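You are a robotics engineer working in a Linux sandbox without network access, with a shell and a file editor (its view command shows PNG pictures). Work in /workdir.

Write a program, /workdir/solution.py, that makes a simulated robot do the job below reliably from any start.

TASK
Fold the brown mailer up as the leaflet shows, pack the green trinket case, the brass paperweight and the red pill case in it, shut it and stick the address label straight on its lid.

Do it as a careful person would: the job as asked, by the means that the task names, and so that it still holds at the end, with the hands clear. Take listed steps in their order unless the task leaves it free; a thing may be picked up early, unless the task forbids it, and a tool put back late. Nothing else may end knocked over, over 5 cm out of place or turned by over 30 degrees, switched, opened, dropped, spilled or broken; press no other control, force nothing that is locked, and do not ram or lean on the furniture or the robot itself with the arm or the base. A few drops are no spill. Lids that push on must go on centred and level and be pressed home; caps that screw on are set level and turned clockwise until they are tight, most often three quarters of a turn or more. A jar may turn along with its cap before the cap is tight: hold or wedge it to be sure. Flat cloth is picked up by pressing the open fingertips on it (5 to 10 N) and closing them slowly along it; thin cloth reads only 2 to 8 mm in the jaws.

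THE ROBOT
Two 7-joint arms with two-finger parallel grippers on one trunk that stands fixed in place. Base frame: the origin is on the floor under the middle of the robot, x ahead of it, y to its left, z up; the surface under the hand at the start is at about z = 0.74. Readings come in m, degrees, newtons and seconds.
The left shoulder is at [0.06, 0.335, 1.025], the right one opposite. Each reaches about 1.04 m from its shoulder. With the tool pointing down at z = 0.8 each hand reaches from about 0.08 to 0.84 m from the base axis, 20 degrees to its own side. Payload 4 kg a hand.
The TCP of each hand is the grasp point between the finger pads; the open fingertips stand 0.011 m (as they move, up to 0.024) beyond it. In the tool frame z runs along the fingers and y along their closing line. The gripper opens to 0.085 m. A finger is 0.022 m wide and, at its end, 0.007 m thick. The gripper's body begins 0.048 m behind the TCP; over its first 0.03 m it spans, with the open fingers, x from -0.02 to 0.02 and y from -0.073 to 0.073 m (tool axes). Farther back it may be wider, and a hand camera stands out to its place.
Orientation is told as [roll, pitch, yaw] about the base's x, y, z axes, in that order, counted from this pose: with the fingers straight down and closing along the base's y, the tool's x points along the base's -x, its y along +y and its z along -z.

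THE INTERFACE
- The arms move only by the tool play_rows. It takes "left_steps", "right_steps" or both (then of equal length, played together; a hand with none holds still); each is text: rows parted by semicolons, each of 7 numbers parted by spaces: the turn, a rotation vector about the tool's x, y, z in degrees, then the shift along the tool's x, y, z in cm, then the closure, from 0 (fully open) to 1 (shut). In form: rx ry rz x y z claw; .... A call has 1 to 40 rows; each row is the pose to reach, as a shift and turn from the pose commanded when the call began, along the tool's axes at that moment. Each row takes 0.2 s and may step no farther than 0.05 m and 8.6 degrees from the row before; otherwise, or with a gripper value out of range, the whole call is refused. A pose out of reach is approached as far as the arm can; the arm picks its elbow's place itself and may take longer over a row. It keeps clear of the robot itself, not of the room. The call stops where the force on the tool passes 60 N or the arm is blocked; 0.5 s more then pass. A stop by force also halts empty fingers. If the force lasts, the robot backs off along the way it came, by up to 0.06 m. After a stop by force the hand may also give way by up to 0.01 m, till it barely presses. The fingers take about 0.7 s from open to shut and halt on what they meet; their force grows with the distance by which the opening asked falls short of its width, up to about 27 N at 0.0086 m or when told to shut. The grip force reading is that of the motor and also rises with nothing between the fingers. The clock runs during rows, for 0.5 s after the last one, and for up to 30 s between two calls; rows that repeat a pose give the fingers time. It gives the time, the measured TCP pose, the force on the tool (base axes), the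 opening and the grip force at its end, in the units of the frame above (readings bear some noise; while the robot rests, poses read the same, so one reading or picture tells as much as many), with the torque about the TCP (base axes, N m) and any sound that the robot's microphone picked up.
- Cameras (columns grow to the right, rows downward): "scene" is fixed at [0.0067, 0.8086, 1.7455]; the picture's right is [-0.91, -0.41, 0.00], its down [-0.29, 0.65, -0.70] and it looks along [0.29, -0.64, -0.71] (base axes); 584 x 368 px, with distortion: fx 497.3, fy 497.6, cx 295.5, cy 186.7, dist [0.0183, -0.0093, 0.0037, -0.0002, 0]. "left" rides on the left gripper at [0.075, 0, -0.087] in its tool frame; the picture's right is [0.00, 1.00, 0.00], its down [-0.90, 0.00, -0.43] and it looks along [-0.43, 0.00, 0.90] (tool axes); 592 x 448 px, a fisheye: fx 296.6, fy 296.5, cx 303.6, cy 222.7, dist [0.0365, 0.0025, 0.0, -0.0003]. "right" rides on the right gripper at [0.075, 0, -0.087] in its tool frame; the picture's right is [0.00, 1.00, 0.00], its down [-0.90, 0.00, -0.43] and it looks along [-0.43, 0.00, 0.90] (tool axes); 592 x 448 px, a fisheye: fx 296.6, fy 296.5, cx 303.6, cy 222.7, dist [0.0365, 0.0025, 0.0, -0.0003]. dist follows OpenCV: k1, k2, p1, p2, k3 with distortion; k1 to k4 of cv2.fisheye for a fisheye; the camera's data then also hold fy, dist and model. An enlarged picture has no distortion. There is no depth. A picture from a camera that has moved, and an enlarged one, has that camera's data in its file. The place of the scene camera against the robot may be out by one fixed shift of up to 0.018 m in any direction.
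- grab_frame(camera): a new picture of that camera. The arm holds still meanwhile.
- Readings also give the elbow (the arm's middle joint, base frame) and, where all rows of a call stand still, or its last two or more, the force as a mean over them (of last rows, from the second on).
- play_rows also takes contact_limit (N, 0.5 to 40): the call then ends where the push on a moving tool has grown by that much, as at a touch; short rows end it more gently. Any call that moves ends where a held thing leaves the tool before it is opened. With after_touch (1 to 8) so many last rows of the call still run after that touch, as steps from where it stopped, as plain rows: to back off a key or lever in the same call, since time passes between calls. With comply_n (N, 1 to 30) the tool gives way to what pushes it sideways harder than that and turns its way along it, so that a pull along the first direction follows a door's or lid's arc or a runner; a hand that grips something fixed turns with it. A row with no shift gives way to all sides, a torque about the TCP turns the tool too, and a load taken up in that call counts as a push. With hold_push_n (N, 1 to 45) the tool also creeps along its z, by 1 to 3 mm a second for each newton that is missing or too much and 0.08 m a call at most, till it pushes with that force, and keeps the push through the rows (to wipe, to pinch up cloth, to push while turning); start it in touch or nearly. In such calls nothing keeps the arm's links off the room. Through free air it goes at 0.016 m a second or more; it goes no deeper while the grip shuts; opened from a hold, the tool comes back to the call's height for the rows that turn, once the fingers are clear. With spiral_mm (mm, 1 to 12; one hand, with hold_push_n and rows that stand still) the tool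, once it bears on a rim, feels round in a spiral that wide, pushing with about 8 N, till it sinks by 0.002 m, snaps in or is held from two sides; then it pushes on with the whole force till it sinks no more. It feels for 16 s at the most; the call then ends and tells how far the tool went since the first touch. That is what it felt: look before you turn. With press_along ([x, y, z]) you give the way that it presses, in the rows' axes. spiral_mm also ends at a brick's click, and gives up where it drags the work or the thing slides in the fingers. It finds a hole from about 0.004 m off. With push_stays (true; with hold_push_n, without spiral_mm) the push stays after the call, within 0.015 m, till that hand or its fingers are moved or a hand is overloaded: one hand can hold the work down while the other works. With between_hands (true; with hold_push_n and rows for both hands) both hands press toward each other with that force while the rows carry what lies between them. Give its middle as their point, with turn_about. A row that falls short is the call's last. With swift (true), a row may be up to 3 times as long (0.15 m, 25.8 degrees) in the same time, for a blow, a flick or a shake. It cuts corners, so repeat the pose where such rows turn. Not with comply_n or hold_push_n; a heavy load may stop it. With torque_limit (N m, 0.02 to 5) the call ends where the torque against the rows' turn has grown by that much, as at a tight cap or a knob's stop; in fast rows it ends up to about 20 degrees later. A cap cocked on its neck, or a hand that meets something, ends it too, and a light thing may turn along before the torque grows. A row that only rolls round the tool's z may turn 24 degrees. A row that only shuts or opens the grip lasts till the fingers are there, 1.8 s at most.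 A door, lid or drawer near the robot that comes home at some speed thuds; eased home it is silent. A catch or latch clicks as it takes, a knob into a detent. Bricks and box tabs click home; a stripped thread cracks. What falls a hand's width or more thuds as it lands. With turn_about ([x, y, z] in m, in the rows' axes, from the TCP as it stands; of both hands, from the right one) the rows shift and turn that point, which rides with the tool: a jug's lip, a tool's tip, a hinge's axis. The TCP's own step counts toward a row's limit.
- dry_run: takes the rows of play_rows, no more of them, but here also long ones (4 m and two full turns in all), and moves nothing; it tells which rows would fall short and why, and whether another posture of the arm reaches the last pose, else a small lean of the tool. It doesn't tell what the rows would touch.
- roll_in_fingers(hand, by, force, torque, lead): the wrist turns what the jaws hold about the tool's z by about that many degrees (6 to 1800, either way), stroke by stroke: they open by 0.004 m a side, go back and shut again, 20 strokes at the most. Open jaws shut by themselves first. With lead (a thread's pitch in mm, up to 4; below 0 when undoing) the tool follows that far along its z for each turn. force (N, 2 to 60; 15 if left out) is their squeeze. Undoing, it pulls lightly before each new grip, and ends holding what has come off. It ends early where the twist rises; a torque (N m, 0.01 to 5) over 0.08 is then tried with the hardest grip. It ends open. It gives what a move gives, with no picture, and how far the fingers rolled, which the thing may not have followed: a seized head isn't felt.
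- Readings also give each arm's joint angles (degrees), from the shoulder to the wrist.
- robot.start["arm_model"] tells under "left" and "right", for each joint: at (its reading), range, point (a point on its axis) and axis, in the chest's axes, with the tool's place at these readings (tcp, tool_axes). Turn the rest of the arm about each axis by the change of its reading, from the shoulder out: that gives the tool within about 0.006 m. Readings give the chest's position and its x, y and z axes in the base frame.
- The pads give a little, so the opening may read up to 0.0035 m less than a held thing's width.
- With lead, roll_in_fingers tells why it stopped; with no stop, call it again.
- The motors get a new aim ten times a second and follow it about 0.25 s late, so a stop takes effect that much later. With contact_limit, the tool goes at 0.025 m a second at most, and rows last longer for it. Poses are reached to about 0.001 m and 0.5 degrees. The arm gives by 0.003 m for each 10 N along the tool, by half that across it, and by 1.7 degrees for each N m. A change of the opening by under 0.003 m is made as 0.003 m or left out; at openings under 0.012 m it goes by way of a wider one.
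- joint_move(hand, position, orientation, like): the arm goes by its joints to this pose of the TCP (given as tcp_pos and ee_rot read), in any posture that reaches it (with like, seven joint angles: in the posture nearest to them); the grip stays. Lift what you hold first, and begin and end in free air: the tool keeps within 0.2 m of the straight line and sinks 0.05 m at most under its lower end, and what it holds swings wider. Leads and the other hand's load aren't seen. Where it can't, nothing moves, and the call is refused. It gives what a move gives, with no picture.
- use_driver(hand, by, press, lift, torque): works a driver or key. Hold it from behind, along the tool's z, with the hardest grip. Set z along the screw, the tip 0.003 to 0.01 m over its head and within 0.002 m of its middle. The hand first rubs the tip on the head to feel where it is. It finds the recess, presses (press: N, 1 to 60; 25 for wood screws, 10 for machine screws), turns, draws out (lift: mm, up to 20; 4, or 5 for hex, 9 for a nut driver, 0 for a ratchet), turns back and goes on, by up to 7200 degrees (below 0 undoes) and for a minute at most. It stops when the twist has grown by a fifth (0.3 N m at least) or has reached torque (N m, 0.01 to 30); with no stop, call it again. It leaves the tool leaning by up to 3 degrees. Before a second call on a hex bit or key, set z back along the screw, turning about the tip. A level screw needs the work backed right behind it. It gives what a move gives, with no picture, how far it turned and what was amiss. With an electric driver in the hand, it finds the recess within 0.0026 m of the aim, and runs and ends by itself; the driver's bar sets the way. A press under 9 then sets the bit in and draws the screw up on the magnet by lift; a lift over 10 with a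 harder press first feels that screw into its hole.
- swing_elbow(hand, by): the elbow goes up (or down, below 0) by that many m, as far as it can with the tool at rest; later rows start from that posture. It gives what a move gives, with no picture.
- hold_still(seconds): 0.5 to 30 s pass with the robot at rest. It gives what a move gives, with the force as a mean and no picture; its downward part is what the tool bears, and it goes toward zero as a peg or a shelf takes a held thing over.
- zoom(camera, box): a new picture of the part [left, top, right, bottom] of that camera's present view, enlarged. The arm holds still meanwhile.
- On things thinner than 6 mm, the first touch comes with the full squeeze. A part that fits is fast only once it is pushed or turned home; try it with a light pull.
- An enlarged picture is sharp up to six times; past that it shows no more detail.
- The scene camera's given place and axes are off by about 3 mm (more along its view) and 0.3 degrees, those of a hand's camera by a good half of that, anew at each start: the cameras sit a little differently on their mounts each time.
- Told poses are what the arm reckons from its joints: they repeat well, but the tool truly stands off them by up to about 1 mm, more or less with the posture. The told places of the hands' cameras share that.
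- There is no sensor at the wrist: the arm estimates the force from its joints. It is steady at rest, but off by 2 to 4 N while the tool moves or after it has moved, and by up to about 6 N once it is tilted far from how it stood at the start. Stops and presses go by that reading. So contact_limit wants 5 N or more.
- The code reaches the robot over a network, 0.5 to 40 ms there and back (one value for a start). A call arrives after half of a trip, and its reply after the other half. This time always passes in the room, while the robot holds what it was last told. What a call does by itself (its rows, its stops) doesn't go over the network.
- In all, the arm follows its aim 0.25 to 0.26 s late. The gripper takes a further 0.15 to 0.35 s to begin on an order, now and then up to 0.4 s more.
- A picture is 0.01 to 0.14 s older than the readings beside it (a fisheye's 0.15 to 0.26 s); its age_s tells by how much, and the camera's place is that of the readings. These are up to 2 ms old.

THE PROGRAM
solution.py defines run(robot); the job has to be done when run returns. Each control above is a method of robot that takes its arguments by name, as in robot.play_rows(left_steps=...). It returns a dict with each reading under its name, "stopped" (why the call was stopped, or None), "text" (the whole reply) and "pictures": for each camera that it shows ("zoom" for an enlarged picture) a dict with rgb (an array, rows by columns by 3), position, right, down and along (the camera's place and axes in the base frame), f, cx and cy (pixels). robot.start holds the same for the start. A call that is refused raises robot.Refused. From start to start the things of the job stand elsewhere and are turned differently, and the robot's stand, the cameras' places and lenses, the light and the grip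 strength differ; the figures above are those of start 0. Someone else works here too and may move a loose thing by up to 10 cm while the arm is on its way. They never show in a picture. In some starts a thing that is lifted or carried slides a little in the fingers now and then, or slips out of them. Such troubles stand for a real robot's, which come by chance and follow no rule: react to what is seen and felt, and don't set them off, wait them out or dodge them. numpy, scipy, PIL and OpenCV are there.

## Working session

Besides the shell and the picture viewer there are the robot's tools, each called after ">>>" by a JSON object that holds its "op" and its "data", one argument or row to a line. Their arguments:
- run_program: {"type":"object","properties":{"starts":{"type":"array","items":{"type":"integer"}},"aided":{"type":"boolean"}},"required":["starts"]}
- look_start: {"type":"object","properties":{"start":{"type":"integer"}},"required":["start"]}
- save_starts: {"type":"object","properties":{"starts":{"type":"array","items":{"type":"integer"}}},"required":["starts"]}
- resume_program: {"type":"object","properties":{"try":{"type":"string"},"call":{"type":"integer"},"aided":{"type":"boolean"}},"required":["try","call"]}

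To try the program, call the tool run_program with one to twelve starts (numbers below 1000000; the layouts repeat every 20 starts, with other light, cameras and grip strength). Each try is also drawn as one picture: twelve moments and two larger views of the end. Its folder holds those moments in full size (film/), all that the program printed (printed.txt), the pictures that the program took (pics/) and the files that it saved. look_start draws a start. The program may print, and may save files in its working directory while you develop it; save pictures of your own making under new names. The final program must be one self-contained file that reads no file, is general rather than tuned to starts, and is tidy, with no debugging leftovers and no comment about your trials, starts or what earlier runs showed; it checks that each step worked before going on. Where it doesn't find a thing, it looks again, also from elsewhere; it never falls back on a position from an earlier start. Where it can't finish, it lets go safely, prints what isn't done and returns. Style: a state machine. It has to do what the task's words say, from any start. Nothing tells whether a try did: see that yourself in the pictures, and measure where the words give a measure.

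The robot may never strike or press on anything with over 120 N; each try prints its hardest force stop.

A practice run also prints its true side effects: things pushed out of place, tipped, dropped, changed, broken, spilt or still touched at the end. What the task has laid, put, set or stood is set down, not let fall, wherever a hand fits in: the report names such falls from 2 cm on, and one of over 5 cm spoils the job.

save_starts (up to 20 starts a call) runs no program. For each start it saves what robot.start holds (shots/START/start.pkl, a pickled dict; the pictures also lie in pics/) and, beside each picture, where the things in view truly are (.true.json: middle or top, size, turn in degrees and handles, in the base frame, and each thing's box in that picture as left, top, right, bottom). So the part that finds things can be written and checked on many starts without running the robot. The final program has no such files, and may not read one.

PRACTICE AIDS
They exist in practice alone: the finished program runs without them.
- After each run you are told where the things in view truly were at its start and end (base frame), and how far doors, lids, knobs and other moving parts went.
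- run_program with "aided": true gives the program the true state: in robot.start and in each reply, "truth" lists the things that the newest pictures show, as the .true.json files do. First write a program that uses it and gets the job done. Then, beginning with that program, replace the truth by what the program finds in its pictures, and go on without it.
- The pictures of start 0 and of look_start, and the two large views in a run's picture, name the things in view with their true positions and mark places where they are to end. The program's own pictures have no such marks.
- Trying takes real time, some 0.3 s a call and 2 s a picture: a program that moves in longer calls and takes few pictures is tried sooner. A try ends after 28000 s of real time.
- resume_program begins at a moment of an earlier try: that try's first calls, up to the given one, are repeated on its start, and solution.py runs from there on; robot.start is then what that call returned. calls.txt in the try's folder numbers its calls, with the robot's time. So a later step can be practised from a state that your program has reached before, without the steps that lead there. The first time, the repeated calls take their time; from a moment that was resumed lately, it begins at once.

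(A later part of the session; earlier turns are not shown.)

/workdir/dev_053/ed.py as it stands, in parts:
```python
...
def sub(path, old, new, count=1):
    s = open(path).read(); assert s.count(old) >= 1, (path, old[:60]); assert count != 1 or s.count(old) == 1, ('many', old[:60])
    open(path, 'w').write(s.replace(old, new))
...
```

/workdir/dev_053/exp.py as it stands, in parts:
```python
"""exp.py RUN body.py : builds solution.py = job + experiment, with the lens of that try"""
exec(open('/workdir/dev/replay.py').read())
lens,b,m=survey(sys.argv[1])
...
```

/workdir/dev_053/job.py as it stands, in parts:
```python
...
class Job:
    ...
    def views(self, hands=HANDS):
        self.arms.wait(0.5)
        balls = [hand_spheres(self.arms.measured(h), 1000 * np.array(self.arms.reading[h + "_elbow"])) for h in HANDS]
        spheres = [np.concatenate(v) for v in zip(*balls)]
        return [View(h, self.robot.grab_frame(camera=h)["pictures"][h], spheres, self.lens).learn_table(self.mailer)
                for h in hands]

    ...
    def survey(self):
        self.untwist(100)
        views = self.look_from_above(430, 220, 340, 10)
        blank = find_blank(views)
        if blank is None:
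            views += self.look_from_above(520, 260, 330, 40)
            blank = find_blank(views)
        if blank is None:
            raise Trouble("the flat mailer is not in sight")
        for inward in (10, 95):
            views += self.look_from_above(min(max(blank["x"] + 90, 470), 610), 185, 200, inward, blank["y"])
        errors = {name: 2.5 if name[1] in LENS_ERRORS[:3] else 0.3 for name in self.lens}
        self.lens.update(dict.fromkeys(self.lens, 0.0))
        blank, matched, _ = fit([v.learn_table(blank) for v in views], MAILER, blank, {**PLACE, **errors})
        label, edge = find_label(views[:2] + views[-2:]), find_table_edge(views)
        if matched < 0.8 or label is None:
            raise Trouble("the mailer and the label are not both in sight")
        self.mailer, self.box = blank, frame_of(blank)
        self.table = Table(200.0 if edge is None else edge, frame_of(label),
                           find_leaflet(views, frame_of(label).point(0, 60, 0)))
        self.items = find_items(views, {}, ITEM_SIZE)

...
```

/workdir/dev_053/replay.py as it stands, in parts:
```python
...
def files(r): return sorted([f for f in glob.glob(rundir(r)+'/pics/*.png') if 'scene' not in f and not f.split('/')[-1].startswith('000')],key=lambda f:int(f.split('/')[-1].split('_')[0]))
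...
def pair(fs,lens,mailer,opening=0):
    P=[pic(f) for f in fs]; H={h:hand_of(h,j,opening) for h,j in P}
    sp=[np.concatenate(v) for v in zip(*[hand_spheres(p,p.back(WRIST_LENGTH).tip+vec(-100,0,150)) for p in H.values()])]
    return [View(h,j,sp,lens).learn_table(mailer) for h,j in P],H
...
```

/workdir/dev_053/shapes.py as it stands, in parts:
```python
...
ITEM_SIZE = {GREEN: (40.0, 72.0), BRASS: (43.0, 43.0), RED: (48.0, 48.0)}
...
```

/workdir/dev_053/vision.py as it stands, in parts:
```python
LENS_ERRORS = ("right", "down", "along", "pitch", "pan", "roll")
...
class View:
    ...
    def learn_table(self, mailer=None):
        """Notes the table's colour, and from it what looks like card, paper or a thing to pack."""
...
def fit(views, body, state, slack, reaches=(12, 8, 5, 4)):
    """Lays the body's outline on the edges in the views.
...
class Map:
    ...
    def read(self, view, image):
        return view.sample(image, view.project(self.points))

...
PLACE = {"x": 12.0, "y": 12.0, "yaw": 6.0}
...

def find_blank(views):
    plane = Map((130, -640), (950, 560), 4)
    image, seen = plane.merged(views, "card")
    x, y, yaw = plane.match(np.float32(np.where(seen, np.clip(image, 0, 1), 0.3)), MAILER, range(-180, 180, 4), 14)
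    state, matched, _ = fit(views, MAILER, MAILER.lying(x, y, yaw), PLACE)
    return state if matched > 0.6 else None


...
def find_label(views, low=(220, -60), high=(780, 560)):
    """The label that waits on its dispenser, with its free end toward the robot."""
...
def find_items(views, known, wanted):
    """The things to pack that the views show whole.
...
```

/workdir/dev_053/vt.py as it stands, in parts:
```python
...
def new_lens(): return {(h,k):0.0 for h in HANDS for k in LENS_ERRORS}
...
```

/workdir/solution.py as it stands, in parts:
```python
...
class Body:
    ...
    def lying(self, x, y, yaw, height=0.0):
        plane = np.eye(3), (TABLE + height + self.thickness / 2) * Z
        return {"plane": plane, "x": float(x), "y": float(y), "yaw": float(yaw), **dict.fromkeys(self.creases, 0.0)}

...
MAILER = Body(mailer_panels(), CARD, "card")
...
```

View /workdir/v.png

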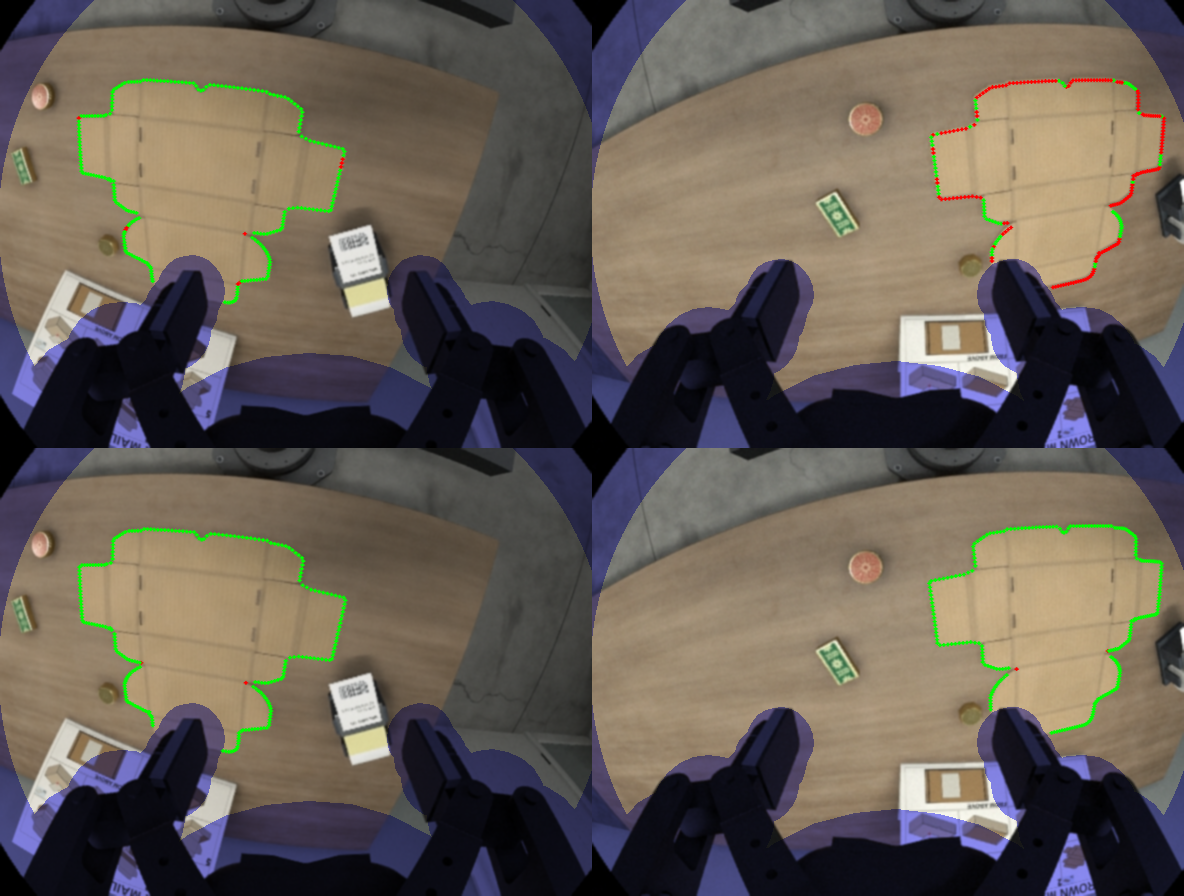

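```bash
cd /workdir && cat dev/ed.py && cat > /tmp/e1.py <<'E'
exec(open('/workdir/dev/ed.py').read())
sub(V,'''def find_blank(views):
''','''def calibrated(views, blank):
    """Fits the flat mailer and, afresh, how the cameras sit on their mounts; also tells how well the outline matches."""
    lens = views[0].lens
    lens.update(dict.fromkeys(lens, 0.0))
    errors = {name: 2.5 if name[1] in LENS_ERRORS[:3] else 0.3 for name in lens}
    return fit(views, MAILER, blank, {**PLACE, **errors})[:2]


def find_blank(views):
''')
sub(V,'''    state, matched, _ = fit(views, MAILER, MAILER.lying(x, y, yaw), PLACE)
''','''    state, matched = calibrated(views, MAILER.lying(x, y, yaw))
''')
sub(J,'''        errors = {name: 2.5 if name[1] in LENS_ERRORS[:3] else 0.3 for name in self.lens}
        self.lens.update(dict.fromkeys(self.lens, 0.0))
        blank, matched, _ = fit([v.learn_table(blank) for v in views], MAILER, blank, {**PLACE, **errors})
''','''        blank, matched = calibrated([v.learn_table(blank) for v in views], blank)
''')
E
python3 /tmp/e1.py; awk 'length>120' dev/vision.py dev/job.py; sed -n 900,1083p solution.py
```

```text
import re
def sub(path, old, new, count=1):
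    s = open(path).read(); assert s.count(old) >= 1, (path, old[:60]); assert count != 1 or s.count(old) == 1, ('many', old[:60])
    open(path, 'w').write(s.replace(old, new))
def between(path, start, end, new):
    s = open(path).read(); a = s.index(start); b = s.index(end, a) if end else len(s)
    open(path, 'w').write(s[:a] + new + s[b:])
J, V, P, S, M, H = ('/workdir/dev/%s.py' % n for n in ('job', 'vision', 'plan', 'shapes', 'motion', 'hooks'))
    """Fits the flat mailer and, afresh, how the cameras sit on their mounts; also tells how well the outline matches."""
    return aim(-vec(side * sin(lean), 0, cos(lean)), camera)


def item_grip(tilt):
    return Pose(vec(0, 4 * sin(tilt), 3 + 10 * abs(sin(tilt))), turn(X, tilt) @ leaning(1, 0))


def label_grip(side, swing, dip=0.0):
    """The hand that pinches a front corner of the label, pointing inward by `swing` and down by `dip`."""
    heading = vec(-side * sin(swing), cos(swing), 0)
    corner = vec(side * LABEL_WIDTH / 2, -LABEL_LENGTH / 2, 0)
    return Pose(corner + 19 * unit(vec(-side, 1, 0)),
                aim(heading * cos(dip) - Z * sin(dip), -side * np.cross(heading, Z)))


def label_sloping(grip, slope, height):
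    """The hand that holds the label straight, with its rear edge at `height` over its spot on the lid."""
    return grip.turned(vec(0, LABEL_LENGTH / 2, 0), X, -slope).moved(LABEL_SPOT + height * Z)


def label_laid(grip, slope):
    """The hand that holds the label curved, so that its rear part lies flat on its spot."""
    flat, pinched = 21.0, 9.0
    radius = (LABEL_LENGTH / 2 - grip.tip[1] - flat - pinched) / math.radians(slope)
    tip = vec(grip.tip[0], LABEL_LENGTH / 2 - flat - radius * sin(slope) - pinched * cos(slope),
              radius * (1 - cos(slope)) + pinched * sin(slope))
    return Pose(LABEL_SPOT + tip, turn(X, -slope) @ grip.axes)


def label_slopes(swing):
    """The hand's slope at the first touch and with the label laid; more swing brings its knuckle nearer the lid."""
    return max(30.0, 1.3 * swing - 45), max(32.0, 1.3 * swing - 30)


def touching(point, normal, axes, press=0.0):
    """The shut hand whose tip touches the card at `point`, from the side that `normal` points to."""
    half = 11 * abs(normal @ axes[:, 0]) + 7 * abs(normal @ axes[:, 1])
    return Pose(point + normal * (half + CARD / 2 - press), axes)


def wall_axes(end, angle):
    """Foot, up direction and outer normal of the front (end -1) or back (end 1) wall, folded by `angle`."""
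    return (vec(0, end * HALF_DEPTH, CARD / 2), vec(0, end * cos(angle), sin(angle)),
            vec(0, end * sin(angle), -cos(angle)))


def lid_axes(lid, flap):
    """The flap's crease and the directions of lid and flap, for a lid that leans forward by `lid` from upright."""
    along = vec(0, -sin(lid), cos(lid))
    crease = vec(0, HALF_DEPTH + 2, WALL + CARD / 2) + LID_LENGTH * along
    return crease, along, vec(0, -sin(lid + flap), cos(lid + flap))


SETTING_TIME = 5.0
PALM_TILT = 42.0
WALL_MIDDLE = 99.4
POSTURE = vec(-10, 28, -45, 83, 20, 80, 143)
LEVEL_POSTURE = vec(-55, 80, -55, 133, 48, -35, 125)
# For each item: where it is set down, the hand's tilt there, and how far it is then pushed sideways.
PACKING = {GREEN: ((-32, 10), 12, -22), BRASS: ((30, -14), 2, 27), RED: ((9, 21), 22, 0)}
ATTEMPTS = 6


class Trouble(Exception):
    """A step did not come off; `back_to` names an earlier state whose work has to be done again."""

    def __init__(self, text, back_to=None):
        super().__init__(text)
        self.back_to = back_to


class Job:
    def __init__(self, robot):
        self.robot, self.arms = robot, Arms(robot)
        self.lens = {(hand, k): 0.0 for hand in HANDS for k in LENS_ERRORS}
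        self.mailer = self.table = self.holder = self.held = self.label_hold = self.presser = None
        self.box = Frame((470, 0, TABLE), -90)
        self.items, self.lost, self.packed, self.clicks = {}, {}, {}, {}
        self.unsure, self.places, self.seen, self.ways_tried = [], [], [], []

    # Moving

    def world_move(self, paths, speed=150.0, **options):
        halted = self.arms.go(paths, speed, **options)
        if halted:
            raise Trouble("a move ended early (%s)" % halted)

    def move(self, paths, speed=150.0, **options):
        self.world_move({h: [self.box.pose(q) for q in (p if isinstance(p, list) else [p])] for h, p in paths.items()},
                        speed, **options)

    def world_travel(self, goals, speed=240.0, **options):
        self.world_move({h: self.arms.detour(h, goal) for h, goal in goals.items()}, speed, **options)
        for hand in goals:
            if np.linalg.norm(self.arms.lag(hand)) > 4 and np.linalg.norm(self.arms.force(hand)) < 6:
                self.arms.resync(hand)

    def travel(self, goals, speed=240.0):
        self.world_travel({h: self.box.pose(goal) for h, goal in goals.items()}, speed)

    def now(self, hand):
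        return self.box.local_pose(self.arms.command[hand])

    @staticmethod
    def ready(side):
        return Pose(vec(side * 185, -25, 140), leaning(side, 25, -Y - 0.4 * side * X))

    @staticmethod
    def lookout(side):
        return Pose(vec(side * 215, -35, 215), turn(X, 18) @ leaning(side, 32, -Y - 0.45 * side * X))

    def stand_by(self, pose=None):
        self.travel({hand: (pose or self.ready)(side) for side, hand in HAND_OF.items()})

    def withdraw(self):
        """Takes both hands up out of whatever they were doing; only the label stays in the fingers."""
        self.holder = None
        for side, hand in HAND_OF.items():
            pose, now = self.arms.command[hand], self.arms.measured(hand)
            keeps = self.label_hold and self.label_hold[0] == side
            now = now.opened(0 if keeps else min(FULL_OPEN, max(pose.opening, now.opening + 12)))
            if now.tip[2] < TABLE + 250:
                self.arms.go({hand: [now.moved(2 * Z), now.moved(2 * Z), now.back(70).moved(5 * Z)]}, 90)
        for side, hand in HAND_OF.items():
            pose = self.arms.command[hand]
            high = pose.moved(max(0.0, TABLE + 270 - pose.tip[2]) * Z - 20 * side * Y)
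            self.arms.go({hand: self.arms.detour(hand, high)}, 160)

    def untwist(self, limit):
        """Gives an arm whose joints are far from the usual posture that posture again, high above the table."""
        for side, hand in HAND_OF.items():
            if np.abs(np.array(self.arms.reading[hand + "_joint angles"]) - POSTURE).max() < limit:
                continue
            for x, y in ((470, 270), (480, 320), (530, 290)):
                high, pose = vec(x, -side * y, TABLE + 330), self.arms.command[hand]
                if self.mailer:
                    self.arms.go({hand: self.arms.detour(hand, Pose(high, pose.axes, pose.opening))}, 200)
                if self.arms.jump(hand, Pose(high, TOOL_DOWN), POSTURE):
                    break

    # Looking

    def views(self, hands=HANDS):
        self.arms.wait(0.5)
        balls = [hand_spheres(self.arms.measured(h), 1000 * np.array(self.arms.reading[h + "_elbow"])) for h in HANDS]
        spheres = [np.concatenate(v) for v in zip(*balls)]
        return [View(h, self.robot.grab_frame(camera=h)["pictures"][h], spheres, self.lens).learn_table(self.mailer)
                for h in hands]

    def expect(self, angles):
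        """Notes where creases ought to be now; the next look tries them at every angle."""
        for creases, angle in angles.items():
            creases = creases if isinstance(creases, tuple) else (creases,)
            self.mailer.update(dict.fromkeys(creases, float(angle)))
            if creases not in self.unsure:
                self.unsure.append(creases)

    def look(self):
        """Finds the mailer again and returns how far it has moved."""
        self.seen = self.views()
        state, matched = track_mailer(self.seen, self.mailer, self.unsure)
        if matched < 0.5:
            raise Trouble("the mailer is not in sight")
        before, self.mailer, self.box, self.unsure = self.box, state, frame_of(state), []
        return max(np.linalg.norm(self.box.origin - before.origin), 2 * abs(self.box.yaw - before.yaw))

    def watch(self, tolerance=12.0):
        if self.look() > tolerance:
            raise Trouble("the mailer has moved")

    def approach(self, goals):
        self.travel(goals)
        self.watch(20)

    def require(self, crease, least, back_to=None):
        if self.mailer[crease] < least:
            raise Trouble("the %s stands at %.0f degrees" % (crease, self.mailer[crease]), back_to)

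    def look_from_above(self, x, spread, height, inward=0.0, middle=-40.0):
        self.world_travel({hand: Pose(vec(x, middle - side * spread, TABLE + height),
                                      turn(Z, -side * inward) @ TOOL_DOWN, FULL_OPEN)
                           for side, hand in HAND_OF.items()})
        return self.views()
```

```bash
cd /workdir && sed -i 's/"""Fits the flat mailer and, afresh, how the cameras sit on their mounts; also tells how well the outline matches."""/"""Fits the flat mailer and, afresh, how the cameras sit on their mounts; gives its state and the matched share."""/' dev/vision.py && awk 'length>120' dev/vision.py dev/job.py; nproc; cat > /tmp/a3.py <<'E'
exec(open('/workdir/dev/replay.py').read())
import multiprocessing as mp
cv2.setNumThreads(1)
def one(d):
    r=d.split('/')[-1].replace('_start','_')
    F=files(r); lens=new_lens(); V=sum((pair(F[i:i+2],lens,None,85)[0] for i in (0,2,4)),[])
    b=find_blank(V[:2])
    if b is None: return r,'NONE'
    _,m1=calibrated(V[:2],b)
    lens.update(dict.fromkeys(lens,0.0)); m0=fit(V[:2],MAILER,b,PLACE)[1]
    b2,m2=calibrated([v.learn_table(b) for v in V],b)
    lab=find_label(V[:2]+V[-2:]); it=find_items(V,{},ITEM_SIZE)
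    L=np.array(list(lens.values())).reshape(2,6)
    return r,'old %.2f new %.2f six %.2f shift %.1f lens %.1f %.2f label %s items %d'%(m0,m1,m2,np.hypot(b['x']-b2['x'],b['y']-b2['y']),abs(L[:,:3]).max(),abs(L[:,3:]).max(),lab is not None,len(it))
D=sorted(sum((glob.glob('/workdir/runs/%s_start*'%k) for k in ('039','043','050','052','054')),[]))
with mp.Pool(4) as p:
    for x in p.map(one,D): print(*x)
E
python3 /tmp/a3.py
```

```text
2
039_100 old 0.97 new 0.99 six 0.98 shift 1.9 lens 2.0 0.24 label True items 3
039_103 old 0.96 new 0.98 six 0.97 shift 1.9 lens 2.0 0.30 label True items 3
039_105 old 0.86 new 0.99 six 0.97 shift 1.3 lens 2.6 0.22 label True items 3
039_106 old 0.96 new 0.98 six 0.96 shift 1.5 lens 2.1 0.11 label True items 3
039_108 old 0.97 new 0.99 six 0.98 shift 0.9 lens 3.2 0.22 label True items 3
039_111 old 0.89 new 0.98 six 0.98 shift 2.7 lens 3.1 0.12 label True items 3
039_113 old 0.97 new 0.99 six 0.99 shift 0.4 lens 2.8 0.10 label True items 3
039_116 old 0.99 new 0.99 six 0.99 shift 2.1 lens 1.5 0.44 label True items 3
039_118 old 0.93 new 0.98 six 0.97 shift 0.9 lens 3.0 0.20 label True items 3
039_119 old 0.81 new 0.97 six 0.97 shift 2.3 lens 3.6 0.23 label True items 3
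043_101 old 0.72 new 0.97 six 0.97 shift 3.0 lens 4.6 0.23 label True items 3
043_102 old 0.98 new 0.99 six 0.98 shift 0.5 lens 1.5 0.17 label True items 3
043_104 old 0.91 new 1.00 six 0.98 shift 3.1 lens 4.5 0.22 label True items 3
043_107 old 0.86 new 0.97 six 0.97 shift 0.6 lens 4.5 0.29 label True items 3
043_109 old 0.98 new 0.98 six 0.99 shift 1.6 lens 1.6 0.27 label True items 3
043_110 old 0.97 new 0.99 six 0.96 shift 1.3 lens 2.0 0.17 label True items 3
043_112 old 0.84 new 0.97 six 0.97 shift 0.8 lens 2.7 0.21 label True items 3
043_114 old 0.94 new 0.98 six 0.97 shift 1.1 lens 3.1 0.16 label True items 3
043_115 old 0.99 new 1.00 six 0.99 shift 3.4 lens 2.7 0.19 label True items 3
043_117 old 0.94 new 0.97 six 0.98 shift 1.7 lens 4.1 0.21 label True items 3
050_120 old 0.89 new 0.99 six 0.98 shift 1.5 lens 2.1 0.29 label True items 3
050_121 old 0.69 new 0.95 six 0.95 shift 0.9 lens 4.0 0.30 label True items 3
050_122 old 0.88 new 0.99 six 0.98 shift 2.6 lens 3.5 0.47 label True items 3
050_124 old 1.00 new 0.99 six 0.99 shift 2.7 lens 2.0 0.20 label True items 3
050_127 old 0.92 new 0.98 six 0.97 shift 1.8 lens 4.3 0.24 label True items 3
050_130 old 0.70 new 0.99 six 0.96 shift 0.6 lens 5.2 0.42 label True items 3
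050_132 old 0.92 new 0.97 six 0.97 shift 1.3 lens 1.4 0.26 label True items 3
050_135 old 0.73 new 0.98 six 0.98 shift 0.9 lens 3.0 0.18 label True items 3
050_137 old 0.97 new 0.99 six 0.99 shift 2.4 lens 3.0 0.37 label True items 3
050_139 old 0.66 new 0.97 six 0.97 shift 2.5 lens 3.9 0.20 label True items 3
052_123 old 0.82 new 0.98 six 0.97 shift 1.4 lens 2.3 0.10 label True items 3
052_125 old 0.95 new 0.99 six 0.97 shift 0.7 lens 2.8 0.25 label True items 3
052_126 old 0.79 new 0.98 six 0.96 shift 1.9 lens 2.6 0.13 label True items 3
052_128 old 0.86 new 0.99 six 0.99 shift 0.9 lens 2.2 0.24 label True items 3
052_129 old 0.97 new 0.99 six 0.99 shift 1.5 lens 2.0 0.31 label True items 3
052_131 old 0.92 new 0.99 six 0.99 shift 1.4 lens 3.0 0.21 label True items 3
052_133 old 0.99 new 0.99 six 0.99 shift 0.7 lens 3.1 0.26 label True items 3
052_134 old 0.96 new 0.99 six 0.97 shift 0.7 lens 1.7 0.20 label True items 3
052_136 old 0.92 new 0.99 six 0.98 shift 2.3 lens 3.2 0.20 label True items 3
052_138 old 0.96 new 0.99 six 0.98 shift 2.1 lens 3.3 0.21 label True items 3
052_152 old 0.94 new 0.98 six 0.98 shift 1.3 lens 2.3 0.28 label True items 3
054_140 old 0.95 new 0.98 six 0.98 shift 1.9 lens 3.4 0.28 label True items 3
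054_141 old 0.96 new 0.97 six 0.96 shift 1.4 lens 3.0 0.28 label True items 3
054_142 old 0.97 new 0.99 six 0.98 shift 0.8 lens 1.7 0.17 label True items 3
054_143 old 0.97 new 0.98 six 0.97 shift 1.3 lens 0.6 0.19 label True items 3
054_144 old 0.99 new 0.99 six 0.98 shift 1.6 lens 1.8 0.19 label True items 3
054_146 old 0.86 new 0.98 six 0.96 shift 0.7 lens 2.0 0.24 label True items 3
054_147 old 0.92 new 0.98 six 0.99 shift 2.0 lens 2.2 0.25 label True items 3
054_149 old 0.97 new 0.99 six 0.98 shift 1.1 lens 2.7 0.29 label True items 3
054_150 old 0.92 new 0.99 six 0.96 shift 2.8 lens 5.2 0.15 label True items 3
054_153 old 0.98 new 1.00 six 0.99 shift 0.3 lens 1.9 0.18 label True items 3
054_155 old 0.53 new 0.99 six 0.99 shift 0.1 lens 1.9 0.30 label True items 3
054_172 old 0.98 new 0.99 six 0.99 shift 0.7 lens 1.7 0.21 label True items 3
```

```bash
cd /workdir && sed -n 1133,1560p solution.py
```

```text
        place = find_inside(self.seen[1], self.box, name, {n: p for n, p in self.packed.items() if n != name})
        if place:
            self.packed[name] = place
            self.lost.pop(name, None)
        self.travel({"right": self.ready(1).opened(60)})

    def roomy(self, pose):
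        """The pose, raised where it would be too near the shoulder, the mailer or the leaflet."""
        pose = pose.moved(X * min(0.0, 690 - pose.tip[0]))
        if self.mailer["back wall"] > 30 and clearance(self.box, [(-230, -100, 230, 190)], pose.tip)[0] < 0:
            pose = pose.moved(Z * max(0.0, TABLE + 260 - pose.tip[2]))
        while np.linalg.norm(wrist_offset("right", pose)) < NEAREST_WRIST:
            pose = pose.moved(10 * X)
        return pose

    # Items

    def others(self, name):
        return {n: place for n, place in self.items.items() if n != name}

    def finger_room(self, name, frame):
        return min((room_for_fingers(name, frame, *other) for other in self.others(name).items()), default=np.inf)

    def draw(self, start, way, top, lean=0.0):
        """A fingertip on its top draws the item that lies at `start` along `way`."""
        def finger(point, height):
            tilt = np.clip((point[1] + 25) / 1.75, 2, 26)
            return Pose(point + vec(0, 11 * cos(tilt), 11 * sin(tilt) + height), turn(X, tilt) @ leaning(1, lean))

        goal = start + way * (1, 1, 0)
        self.travel({"right": finger(start, 110)})
        self.move({"right": finger(start, top + 24)})
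        self.arms.go({"right": self.box.pose(finger(start, top - 5))}, 40, contact_limit=7)
        height = self.now("right").tip[2] - finger(start, 0).tip[2] - 2
        self.move({"right": [finger(start, height), finger(goal, height), finger(goal, height)]}, 40)
        self.move({"right": finger(goal, 110)})

    def draw_off_box(self, name):
        """Draws an item away that lies so near the box that the fingers would take a wall with it."""
        item = self.items[name]
        start = self.box.local(item.origin) * (1, 1, 0)
        way = (math.copysign(195, start[0] + 100) - start[0]) * X
        self.draw(start, way, ITEM_HEIGHT, math.copysign(12, way[0]))
        self.items[name] = Frame(item.origin + self.box.axes @ way, item.yaw)

    def pick(self, name, tilts):
        """Takes the item; returns the frame that it lay in and the hand's tilt."""
        width, card = ITEM_SIZE[name][0], np.vstack(MAILER.rings(self.mailer))
        if name not in self.items:
            self.seek_item(name)
        for _ in range(5):
            if 1 in self.clicks and clearance(self.box, [OUTSIDE], self.items[name].origin)[0] < 70:
                self.draw_off_box(name)
            aimed = self.items[name]
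            if name == GREEN:
                for other, place in self.others(name).items():
                    if room_for_fingers(name, aimed, other, place) < -2:
                        self.set_aside(other)
            frame, tilt = self.table.grip_frame(name, aimed, self.others(name), card[card[:, 2] > TABLE + 12], tilts)
            above = frame.pose(item_grip(tilt)).opened(min(FULL_OPEN, width + 34)).moved(70 * Z + 12 * frame.axes[:, 1])
            least_room = min(0.0, self.finger_room(name, frame) - 3)
            self.world_travel({"right": above})
            if name not in self.sight_items():
                self.seek_item(name)
            found = self.items[name]
            if np.linalg.norm(found.origin - aimed.origin) < 12 and self.finger_room(name, frame) > least_room:
                break
        else:
            raise Trouble("the %s keeps moving" % name)
        if np.linalg.norm(self.arms.command["right"].tip - above.tip) > 10:
            self.world_travel({"right": above})
        frame = Frame(found.origin, frame.yaw + (wrap(found.yaw - frame.yaw, 180) if name == GREEN else 0))
        grip = frame.pose(item_grip(tilt))
        self.world_move({"right": grip.opened(width + 20).moved(20 * Z)})
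        self.world_move({"right": grip.opened(width + 20)}, 40, contact_limit=14)
        self.world_move({"right": [grip.opened(width - 12)] * 3})
        self.check_grip(name)
        self.held = name, frame.pose(item_grip(tilt))
        return frame, tilt

    def holds(self, name):
        return abs(self.arms.width("right") - ITEM_SIZE[name][0] + 2) < 6

    def check_grip(self, name):
        if not self.holds(name):
            raise Trouble("the %s is not in the fingers" % name)

    def set_down(self, name, pose):
        """Lowers the item to `pose`, or till it meets something, and lets go of it; returns the opened hand."""
        width = ITEM_SIZE[name][0]
        self.check_grip(name)
        if self.arms.go({"right": pose.opened(width - 12).moved(-1 * Z)}, 40, carrying=True, contact_limit=10):
            pose = self.arms.command["right"]
        self.held = None
        self.world_move({"right": [pose.opened(width + 6)] * 2})
        return pose.opened(width + 6)

    def put_back(self):
        """Returns the item in the right hand to where it lay, or notes where it was lost."""
        (name, grip), pose = self.held, self.arms.command["right"]
        self.held, grip = None, grip.opened(pose.opening)
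        self.items.pop(name, None)
        self.lost[name] = Frame((*pose.tip[:2], TABLE), 0)
        if not self.holds(name):
            return
        if clearance(self.box, [(-190, -110, 190, 110)], pose.tip)[0] < 0:
            over = pose.moved((TABLE + 82 - pose.tip[2]) * Z)
            self.world_move({"right": [over, over.moved(self.box.point(265, -25, 82) - over.tip)]}, 120, carrying=True)
        self.lost[name] = Frame((*grip.tip[:2], TABLE), 0)
        self.world_travel({"right": grip.moved(28 * Z)}, 180, carrying=True)
        self.world_move({"right": grip.moved(7 * Z)}, 100, carrying=True)
        self.set_down(name, grip)

    def set_aside(self, name):
        frame, tilt = self.pick(name, (0, -12, 12))
        spot = self.table.parking(frame, self.others(name).values(), self.places)
        home = spot - SHOULDER["right"]
        place = Frame(spot, math.degrees(math.atan2(home[1], home[0])) - 115)
        held = item_grip(tilt).opened(ITEM_SIZE[name][0] - 12)
        self.world_move({"right": frame.pose(held).moved(28 * Z)}, 120, carrying=True)
        self.world_travel({"right": place.pose(held).moved(28 * Z)}, 180, carrying=True)
        self.world_move({"right": place.pose(held).moved(7 * Z)}, 100, carrying=True)
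        self.world_move({"right": self.set_down(name, place.pose(held)).moved(75 * Z)})
        self.items[name] = place

    def clear_items(self):
        """Sets aside the items that lie where the mailer is going to be."""
        waiting = [n for n in ITEM_SIZE if n not in self.packed]
        for name in waiting:
            if name not in self.items:
                self.seek_item(name)
        for name in sorted(waiting, key=lambda n: self.items[n].origin[1]):
            if room_for_items(self.places, self.items[name].origin)[0] < 42:
                self.world_travel({"left": Pose(vec(480, 260, TABLE + 270), turn(Z, 15) @ TOOL_DOWN)})
                self.set_aside(name)

    # Holding the mailer

    def press_down(self, hand, spot, force):
        self.move({hand: spot.moved(4 * Z)}, 160)
        self.move({hand: spot.moved(-(2.5 + force / 2.1) * Z)}, 25)
        self.watch(8)

    def hold_floor(self, side):
        if self.holder != side:
            self.leave_floor()
            spot = touching(vec(side * 28, -12, CARD / 2), Z, leaning(side, 12))
            self.approach({HAND_OF[side]: spot.moved(95 * Z), HAND_OF[-side]: self.ready(-side)})
            self.press_down(HAND_OF[side], spot, 20)
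            self.holder = side

    def leave_floor(self):
        if self.holder:
            side, self.holder = self.holder, None
            spot = self.now(HAND_OF[side])
            self.move({HAND_OF[side]: [Pose(vec(*spot.tip[:2], 100), spot.axes), self.ready(side)]}, 200)

    def carry_along(self, goal, poses):
        """Moves the hands as if they were fixed to the mailer while it goes to `goal`."""
        self.world_move({h: [f.pose(p) for f in between(self.box, goal, 4)[1:]] for h, p in poses.items()}, 80, spin=20)
        self.mailer.update(x=goal.origin[0], y=goal.origin[1], yaw=goal.yaw)
        self.box = goal

    def slide_flat(self, goal):
        """Two shut fingers in opposite inner corners of the outline take the blank along between them."""
        def corners(gap, height):
            return {hand: Pose(vec(side * (163.5 + gap), side * (65 + gap), height),
                               turn(X, 3 * side - 3) @ aim(-Z, -side * X))
                    for side, hand in HAND_OF.items()}

        self.approach(corners(5, 110))
        self.move(corners(5, 30))
        self.watch(8)
        self.move(corners(5, 5), 80)
        self.move(corners(5, 0), 13)
        self.move(corners(0.8, 0), 30)
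        self.carry_along(goal, corners(0.8, 0))
        self.move({h: [p, p.moved(110 * Z)] for h, p in corners(5, 2).items()})

    def slide_raised(self, goal):
        """The right hand takes the mailer along by its front wall."""
        grip = Pose(vec(28, -HALF_DEPTH, 36), aim(-Z, -X), 34)
        self.leave_floor()
        self.approach({"right": grip.moved(85 * Z), "left": self.ready(-1).moved(vec(-45, 0, 50))})
        self.move({"right": [grip, grip.opened(0), grip.opened(0)]}, 120)
        if not 0.8 < self.arms.width("right") < 6:
            raise Trouble("the front wall is not in the fingers")
        self.carry_along(goal, {"right": grip.opened(0), "left": self.now("left")})
        self.move({"right": [grip, grip, grip.moved(85 * Z)]}, 120)

    def make_room(self, stage):
        places = [self.box]
        for later in list(STAGES)[list(STAGES).index(stage):]:
            places.append(self.table.workplace(places[-1], later))
            if places[-1] is None:
                raise Trouble("there is no room to work in")
        self.places = between(self.box, places[1], 4) + places[2:]
        self.clear_items()
        for _ in range(3):
            if np.linalg.norm(places[1].origin - self.box.origin) < 9 and abs(wrap(places[1].yaw - self.box.yaw)) < 3:
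                return
            if self.mailer["front wall"] < 8:
                self.slide_flat(places[1])
            elif self.mailer["front wall"] > 75:
                self.slide_raised(places[1])
            else:
                return
            self.look()
        raise Trouble("the mailer does not slide")

    # Folding

    def lift_edge(self, hand, hinge, outward, length, axes, bites, angle, brace=0.0):
        """Presses an upright finger against the edge of a flat panel and carries the edge up by friction.

        `bites` tells how far the finger is sent into the edge at the start and at the end of the way.
        """
        def at(degrees, gap, lift=0.0):
            out, up = length * cos(degrees) + 7 + gap, (length - 4) * sin(degrees) - 2.2 + lift
            return Pose(hinge + outward * out + Z * up, axes)

        self.move({hand: at(0, 7, 6)}, 180)
        self.move({hand: at(0, 7)}, 11)
        holder = HANDS[hand == "left"]
        held = self.now(holder)
        self.move({hand: at(0, -bites[0]), holder: held.moved(brace * outward)}, 35)
        more = np.clip(0.6 * bites[0] - self.arms.lag(hand) @ self.box.axes @ outward, 0, 4)
        shares = np.linspace(0 if more > 1 else 1 / 6, 1, 6)
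        self.move({hand: [at(angle * k, -np.interp(k, (0, 1), bites) - more) for k in shares]}, 100)
        self.move({hand: [at(0, 8, length * sin(angle) - 2), at(0, 30, 77)], holder: held}, 120)

    def set_crease(self, paths):
        """Holds a crease folded too far, since card springs back."""
        self.move(paths, 50)
        self.arms.wait(SETTING_TIME + 1)

    def front_wall(self):
        spot = Pose(vec(8, 50, CARD), leaning(-1, 12, Y))
        edge, upright = aim(-Z, -X), leaning(1, 0)
        self.travel({"left": Pose(vec(-110, 60, 150), aim(-Z, X)), "right": Pose(vec(130, -100, 150), aim(-Z, -X - Y))})
        self.approach({"left": spot.moved(80 * Z), "right": Pose(vec(22, -140, 90), edge)})
        self.press_down("left", spot, 30)
        if self.mailer["front wall"] < 15:
            self.expect({"front wall": 24})
            self.lift_edge("right", vec(22, -HALF_DEPTH, 0), -Y, WALL, edge, (12, 10), 62, 4)
            self.watch()
            self.require("front wall", 15)

        def at(angle, radius, lean):
            foot, up, out = wall_axes(-1, angle)
            return touching(foot + 35 * X + up * radius, out, leaning(1, lean))

        carry = [Pose(vec(35, -HALF_DEPTH - WALL * cos(a) - 12, WALL * sin(a) - 14), upright) for a in (20, 35, 50, 65)]
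        self.expect({"front wall": 92, "left front ear": -35, "right front ear": -35})
        self.move({"right": [Pose(vec(35, -135, 30), upright), Pose(vec(35, -130, 5), upright)] + carry
                   + [at(90, 42, 10), at(115, 46, 20), at(137, 49, 20)]}, 110)
        self.set_crease({"right": at(158, 48, 20).moved(-9 * Z)})
        self.move({"right": [at(137, 49, 20), at(110, 46, 20), at(75, 46, 20),
                             Pose(vec(150, -110, 110), upright), self.ready(1)]}, 160)
        self.move({"left": [spot.moved(25 * Z), Pose(vec(-60, 70, 110), leaning(-1, 15, X + Y))]}, 160)
        self.travel({"left": self.ready(-1)})
        self.look()
        self.require("front wall", 80)

    def lift_wing(self):
        """Raises the lid's right wing, which is the handle for the back wall."""
        if self.mailer["right wing"] > 20 or self.mailer["back wall"] > 15:
            return
        spot = touching(vec(-10, WING_MIDDLE - 15, CARD / 2), Z, leaning(-1, 30))
        self.approach({"left": spot.moved(75 * Z), "right": Pose(vec(175, WING_MIDDLE, 80), leaning(1, 0))})
        self.press_down("left", spot, 20)
        self.expect({"right wing": 32})
        self.lift_edge("right", vec(WING_HINGE, WING_MIDDLE, 0), X, WING_END - WING_HINGE, leaning(1, 0), (8, 4), 65)
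        self.move({"left": spot.moved(90 * Z)}, 160)
        self.look()
        self.require("right wing", 18)

    def back_wall(self):
        spot = touching(vec(-83, -18, CARD / 2), Z, leaning(-1, 45))
        foot, start = wall_axes(1, 0)[0], self.mailer["back wall"]

        def holding(angle, bend, opening=0.0):
            grip = vec(WING_HINGE + 29 * cos(bend), WING_MIDDLE + 1, CARD / 2 + 29 * sin(bend))
            return Pose(grip, leaning(1, 90 - bend, Y), opening).turned(foot, X, angle)

        def rising(*angles):
            return [holding(a, 40 - 0.45 * a) for a in angles if a > start]

        wide = holding(start, 40 - 0.45 * start, 32)
        self.approach({"left": spot.moved(80 * Z), "right": wide.back(65)})
        self.press_down("left", spot, 22)
        self.move({"right": [wide, wide.opened(0), wide.opened(0)]}, 100)
        if not 0.8 < self.arms.width("right") < 6:
            raise Trouble("the wing is not in the fingers")
        self.expect({"back wall": 86, "lid": 0, "right wing": 0, "left back ear": -25, "right back ear": -25})
        self.move({"right": rising(20, 40, 60, 80, 104)}, 110)
        clear = spot.moved(5 * Z).back(115)
        self.move({"left": [spot.moved(5 * Z), clear]}, 180)

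        def at(angle, press=0.0):
            foot, up, out = wall_axes(1, angle)
            return touching(foot - 10 * X - 6 * Y + up * 47, out, leaning(-1, 15, Z), press)

        above = at(137).moved(vec(0, 10, 90))
        self.move({"right": rising(120, 137),
                   "left": [Pose(vec(-165, 20, 120), leaning(-1, 35, Z - Y)),
                            Pose(vec(-150, 50, 140), leaning(-1, 25, Z))]}, 110)
        self.move({"left": [above, at(137, -6)]}, 160)
        self.set_crease({"left": at(159).moved(-11 * Z), "right": holding(152, -28)})
        self.move({"left": [at(137, -3), above], "right": [holding(137, -22)]}, 120)
        self.move({"left": Pose(vec(-175, 40, 130), leaning(-1, 30, Z))}, 200)
        free = holding(90, -3, 20)
        easing = [holding(120, -12), holding(104, -6), holding(90, -3)]
        self.move({"right": easing + [free, free, free.back(45), free.back(75)],
                   "left": [Pose(vec(-175, 10, 110), leaning(-1, 35, Z - Y)), self.ready(-1)]}, 140)
        self.travel({"right": self.ready(1).moved(25 * X)})
        self.look()
        self.require("back wall", 77)

    def fold_ear(self, side, end):
        """The finger sinks all the way, so that its drag keeps the wall upright."""
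        hand = HAND_OF[side]
        foot, up, out = wall_axes(end, 90)

        def at(angle, height, press=0.0):
            along = side * X * cos(angle) - out * sin(angle)
            normal = side * X * sin(angle) + out * cos(angle)
            return touching(foot + side * EAR_HINGE * X + up * height + along * 36, normal, leaning(side, 44), press)

        behind = Pose(vec(side * 124, end * 118, 30), leaning(side, 44))
        self.expect({"%s %s ear" % (hand, END_OF[end]): 86})
        outside = Pose(behind.tip + vec(side * 50, 0, 35), leaning(side, 40, -Y - 0.3 * side * X))
        self.move({hand: [outside, behind]}, 160)
        self.move({hand: [at(a, 28 - 0.08 * a) for a in (-10, 10, 40, 65, 90, 110, 130)] + [at(150, 14, 1.5)]}, 120)
        self.arms.wait(SETTING_TIME - 1)
        self.move({hand: [at(120, 12), at(85, 8), Pose(vec(side * 135, end * 16, 12), behind.axes),
                          Pose(vec(side * 180, end * 14, 60), behind.axes)]}, 140)

    def ears(self, side):
        names = {end: "%s %s ear" % (HAND_OF[side], name) for end, name in END_OF.items()}
        self.hold_floor(-side)
        for end in (1, -1):
            if self.mailer[names[end]] < 55:
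                self.fold_ear(side, end)
        self.travel({HAND_OF[side]: self.ready(side)})
        self.look()
        for name in names.values():
            self.require(name, 55)

    def side_wall(self, side):
        hand = HAND_OF[side]
        outer, top, inner = (hand + name for name in (" outer wall", " wall top", " inner wall"))
        self.hold_floor(-side)
        again, self.arms.clicks = side in self.clicks, self.clicks.get(side, 0)
        if self.mailer[inner] < 20 and self.mailer[outer] < 15:
            self.approach({hand: Pose(vec(side * (SIDE_END + 15), 0, 70), leaning(side, 0))})
            self.expect({inner: 40})
            self.lift_edge(hand, vec(side * (INNER_HINGE - 2), 0, 0), side * X, SIDE_END - INNER_HINGE + 2,
                           leaning(side, 0), (5, 1), 78)
            self.look()
            self.require(inner, 18)

        def straddle(x, z, lean, opening=0.0, tilt=0.0):
            """The outer fingertip stands at x, z."""
            axes = turn(Y, side * lean) @ turn(X, tilt) @ leaning(side, 0)
            tip = vec(side * (x - cos(lean) * opening / 2), 22, z + sin(lean) * opening / 2)
            return Pose(tip, axes, opening).back(7 * sin(tilt))

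        self.expect({(outer, top, inner): 90})
        self.move({hand: [straddle(242, 30, 12), straddle(236, 5, 25),
                          straddle(205, 7, 36), straddle(190, 11, 50)]}, 90)
        self.move({hand: [straddle(180, 36, 50), straddle(162, 60, 48)]}, 80)
        self.move({hand: [straddle(178, 47, 44, 35), straddle(174, 42, 44, 42), straddle(144, 42, 45, 42),
                          straddle(122, 43, 45, 36), straddle(106, 41, 46, 31)]}, 60)
        self.move({hand: [straddle(105, 41, 34, 25, 12), straddle(104.5, 39, 20, 22, 26),
                          straddle(105, 30, 4, 18, PALM_TILT), straddle(105.5, 20, 0, 14, PALM_TILT)]}, 40)
        axes = straddle(0, 0, 0, 0, PALM_TILT).axes
        for depth in (14, 18):
            for opening in (14, 0, 17):
                self.move({hand: [Pose(vec(side * WALL_MIDDLE, 26, 12 - depth), axes, opening)] * 2}, 30)
                self.clicks[side] = self.arms.clicks
            if self.clicks[side] >= 2:
                self.unsure = []
                self.mailer.update({n: 90.0 for n in MAILER.creases if n.startswith(hand) and "ear" in n})
                break
        free = Pose(vec(side * WALL_MIDDLE, 24, 24), axes, 24)
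        over = Pose(vec(side * (WALL_MIDDLE - 2), -4, WALL + CARD + 11 * sin(PALM_TILT) + 12), axes)
        self.move({hand: [free, free, over.opened(24), over, over]}, 120)
        if self.clicks[side] >= 2:
            self.move({hand: [over.moved(-28 * Z), over]}, 40)
        self.move({hand: [over.moved(20 * Z), self.ready(side)]}, 120)
        self.look()
        if self.clicks[side] < 2 and not again:
            raise Trouble("the %s wall's tabs have not clicked home" % hand)
        self.require(outer, 80)

    # Packing

    def astray(self, name):
        """The way from where a packed item lies to its place, or None if it lies near enough."""
        (x, y), _, push = PACKING[name]
        way = vec(x + push, y, 0) - self.packed[name].origin
        return way if np.linalg.norm(way) > 12 else None

    def pack(self, name):
        """Puts the item in, and draws it away from the walls, where the wings and the flap have to pass."""
        if name not in self.packed:
            self.put_in(name)
        for _ in range(3):
            if self.astray(name) is not None:
                self.draw(self.packed[name].origin, self.astray(name), CARD + ITEM_HEIGHT)
                self.look_inside(name)

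    def put_in(self, name):
        (x, y), tilt, push = PACKING[name]
        width = ITEM_SIZE[name][0]
        in_order = all(self.astray(n) is None for n in self.packed)
        self.leave_floor()
        self.travel({"left": self.ready(-1).moved(vec(-20, 0, 20))})
        frame, tilt = self.pick(name, (tilt,))
        held = item_grip(tilt).opened(width - 12)
        self.world_move({"right": frame.pose(held).moved(28 * Z)}, 120, carrying=True)
        self.world_travel({"right": self.box.pose(held.moved(vec(265, -25, 28)))}, 180, carrying=True)
        self.look()
        self.check_grip(name)
        way = (215, -25, 72), (x + 25, -12, 72), (x, y, 55), (x, y, CARD + (10 if in_order else ITEM_HEIGHT + 10))
        self.move({"right": [held.moved(vec(*p)) for p in way]}, 150, carrying=True)
        free = self.box.local_pose(self.set_down(name, self.box.pose(held.moved(vec(x, y, CARD)))))
```

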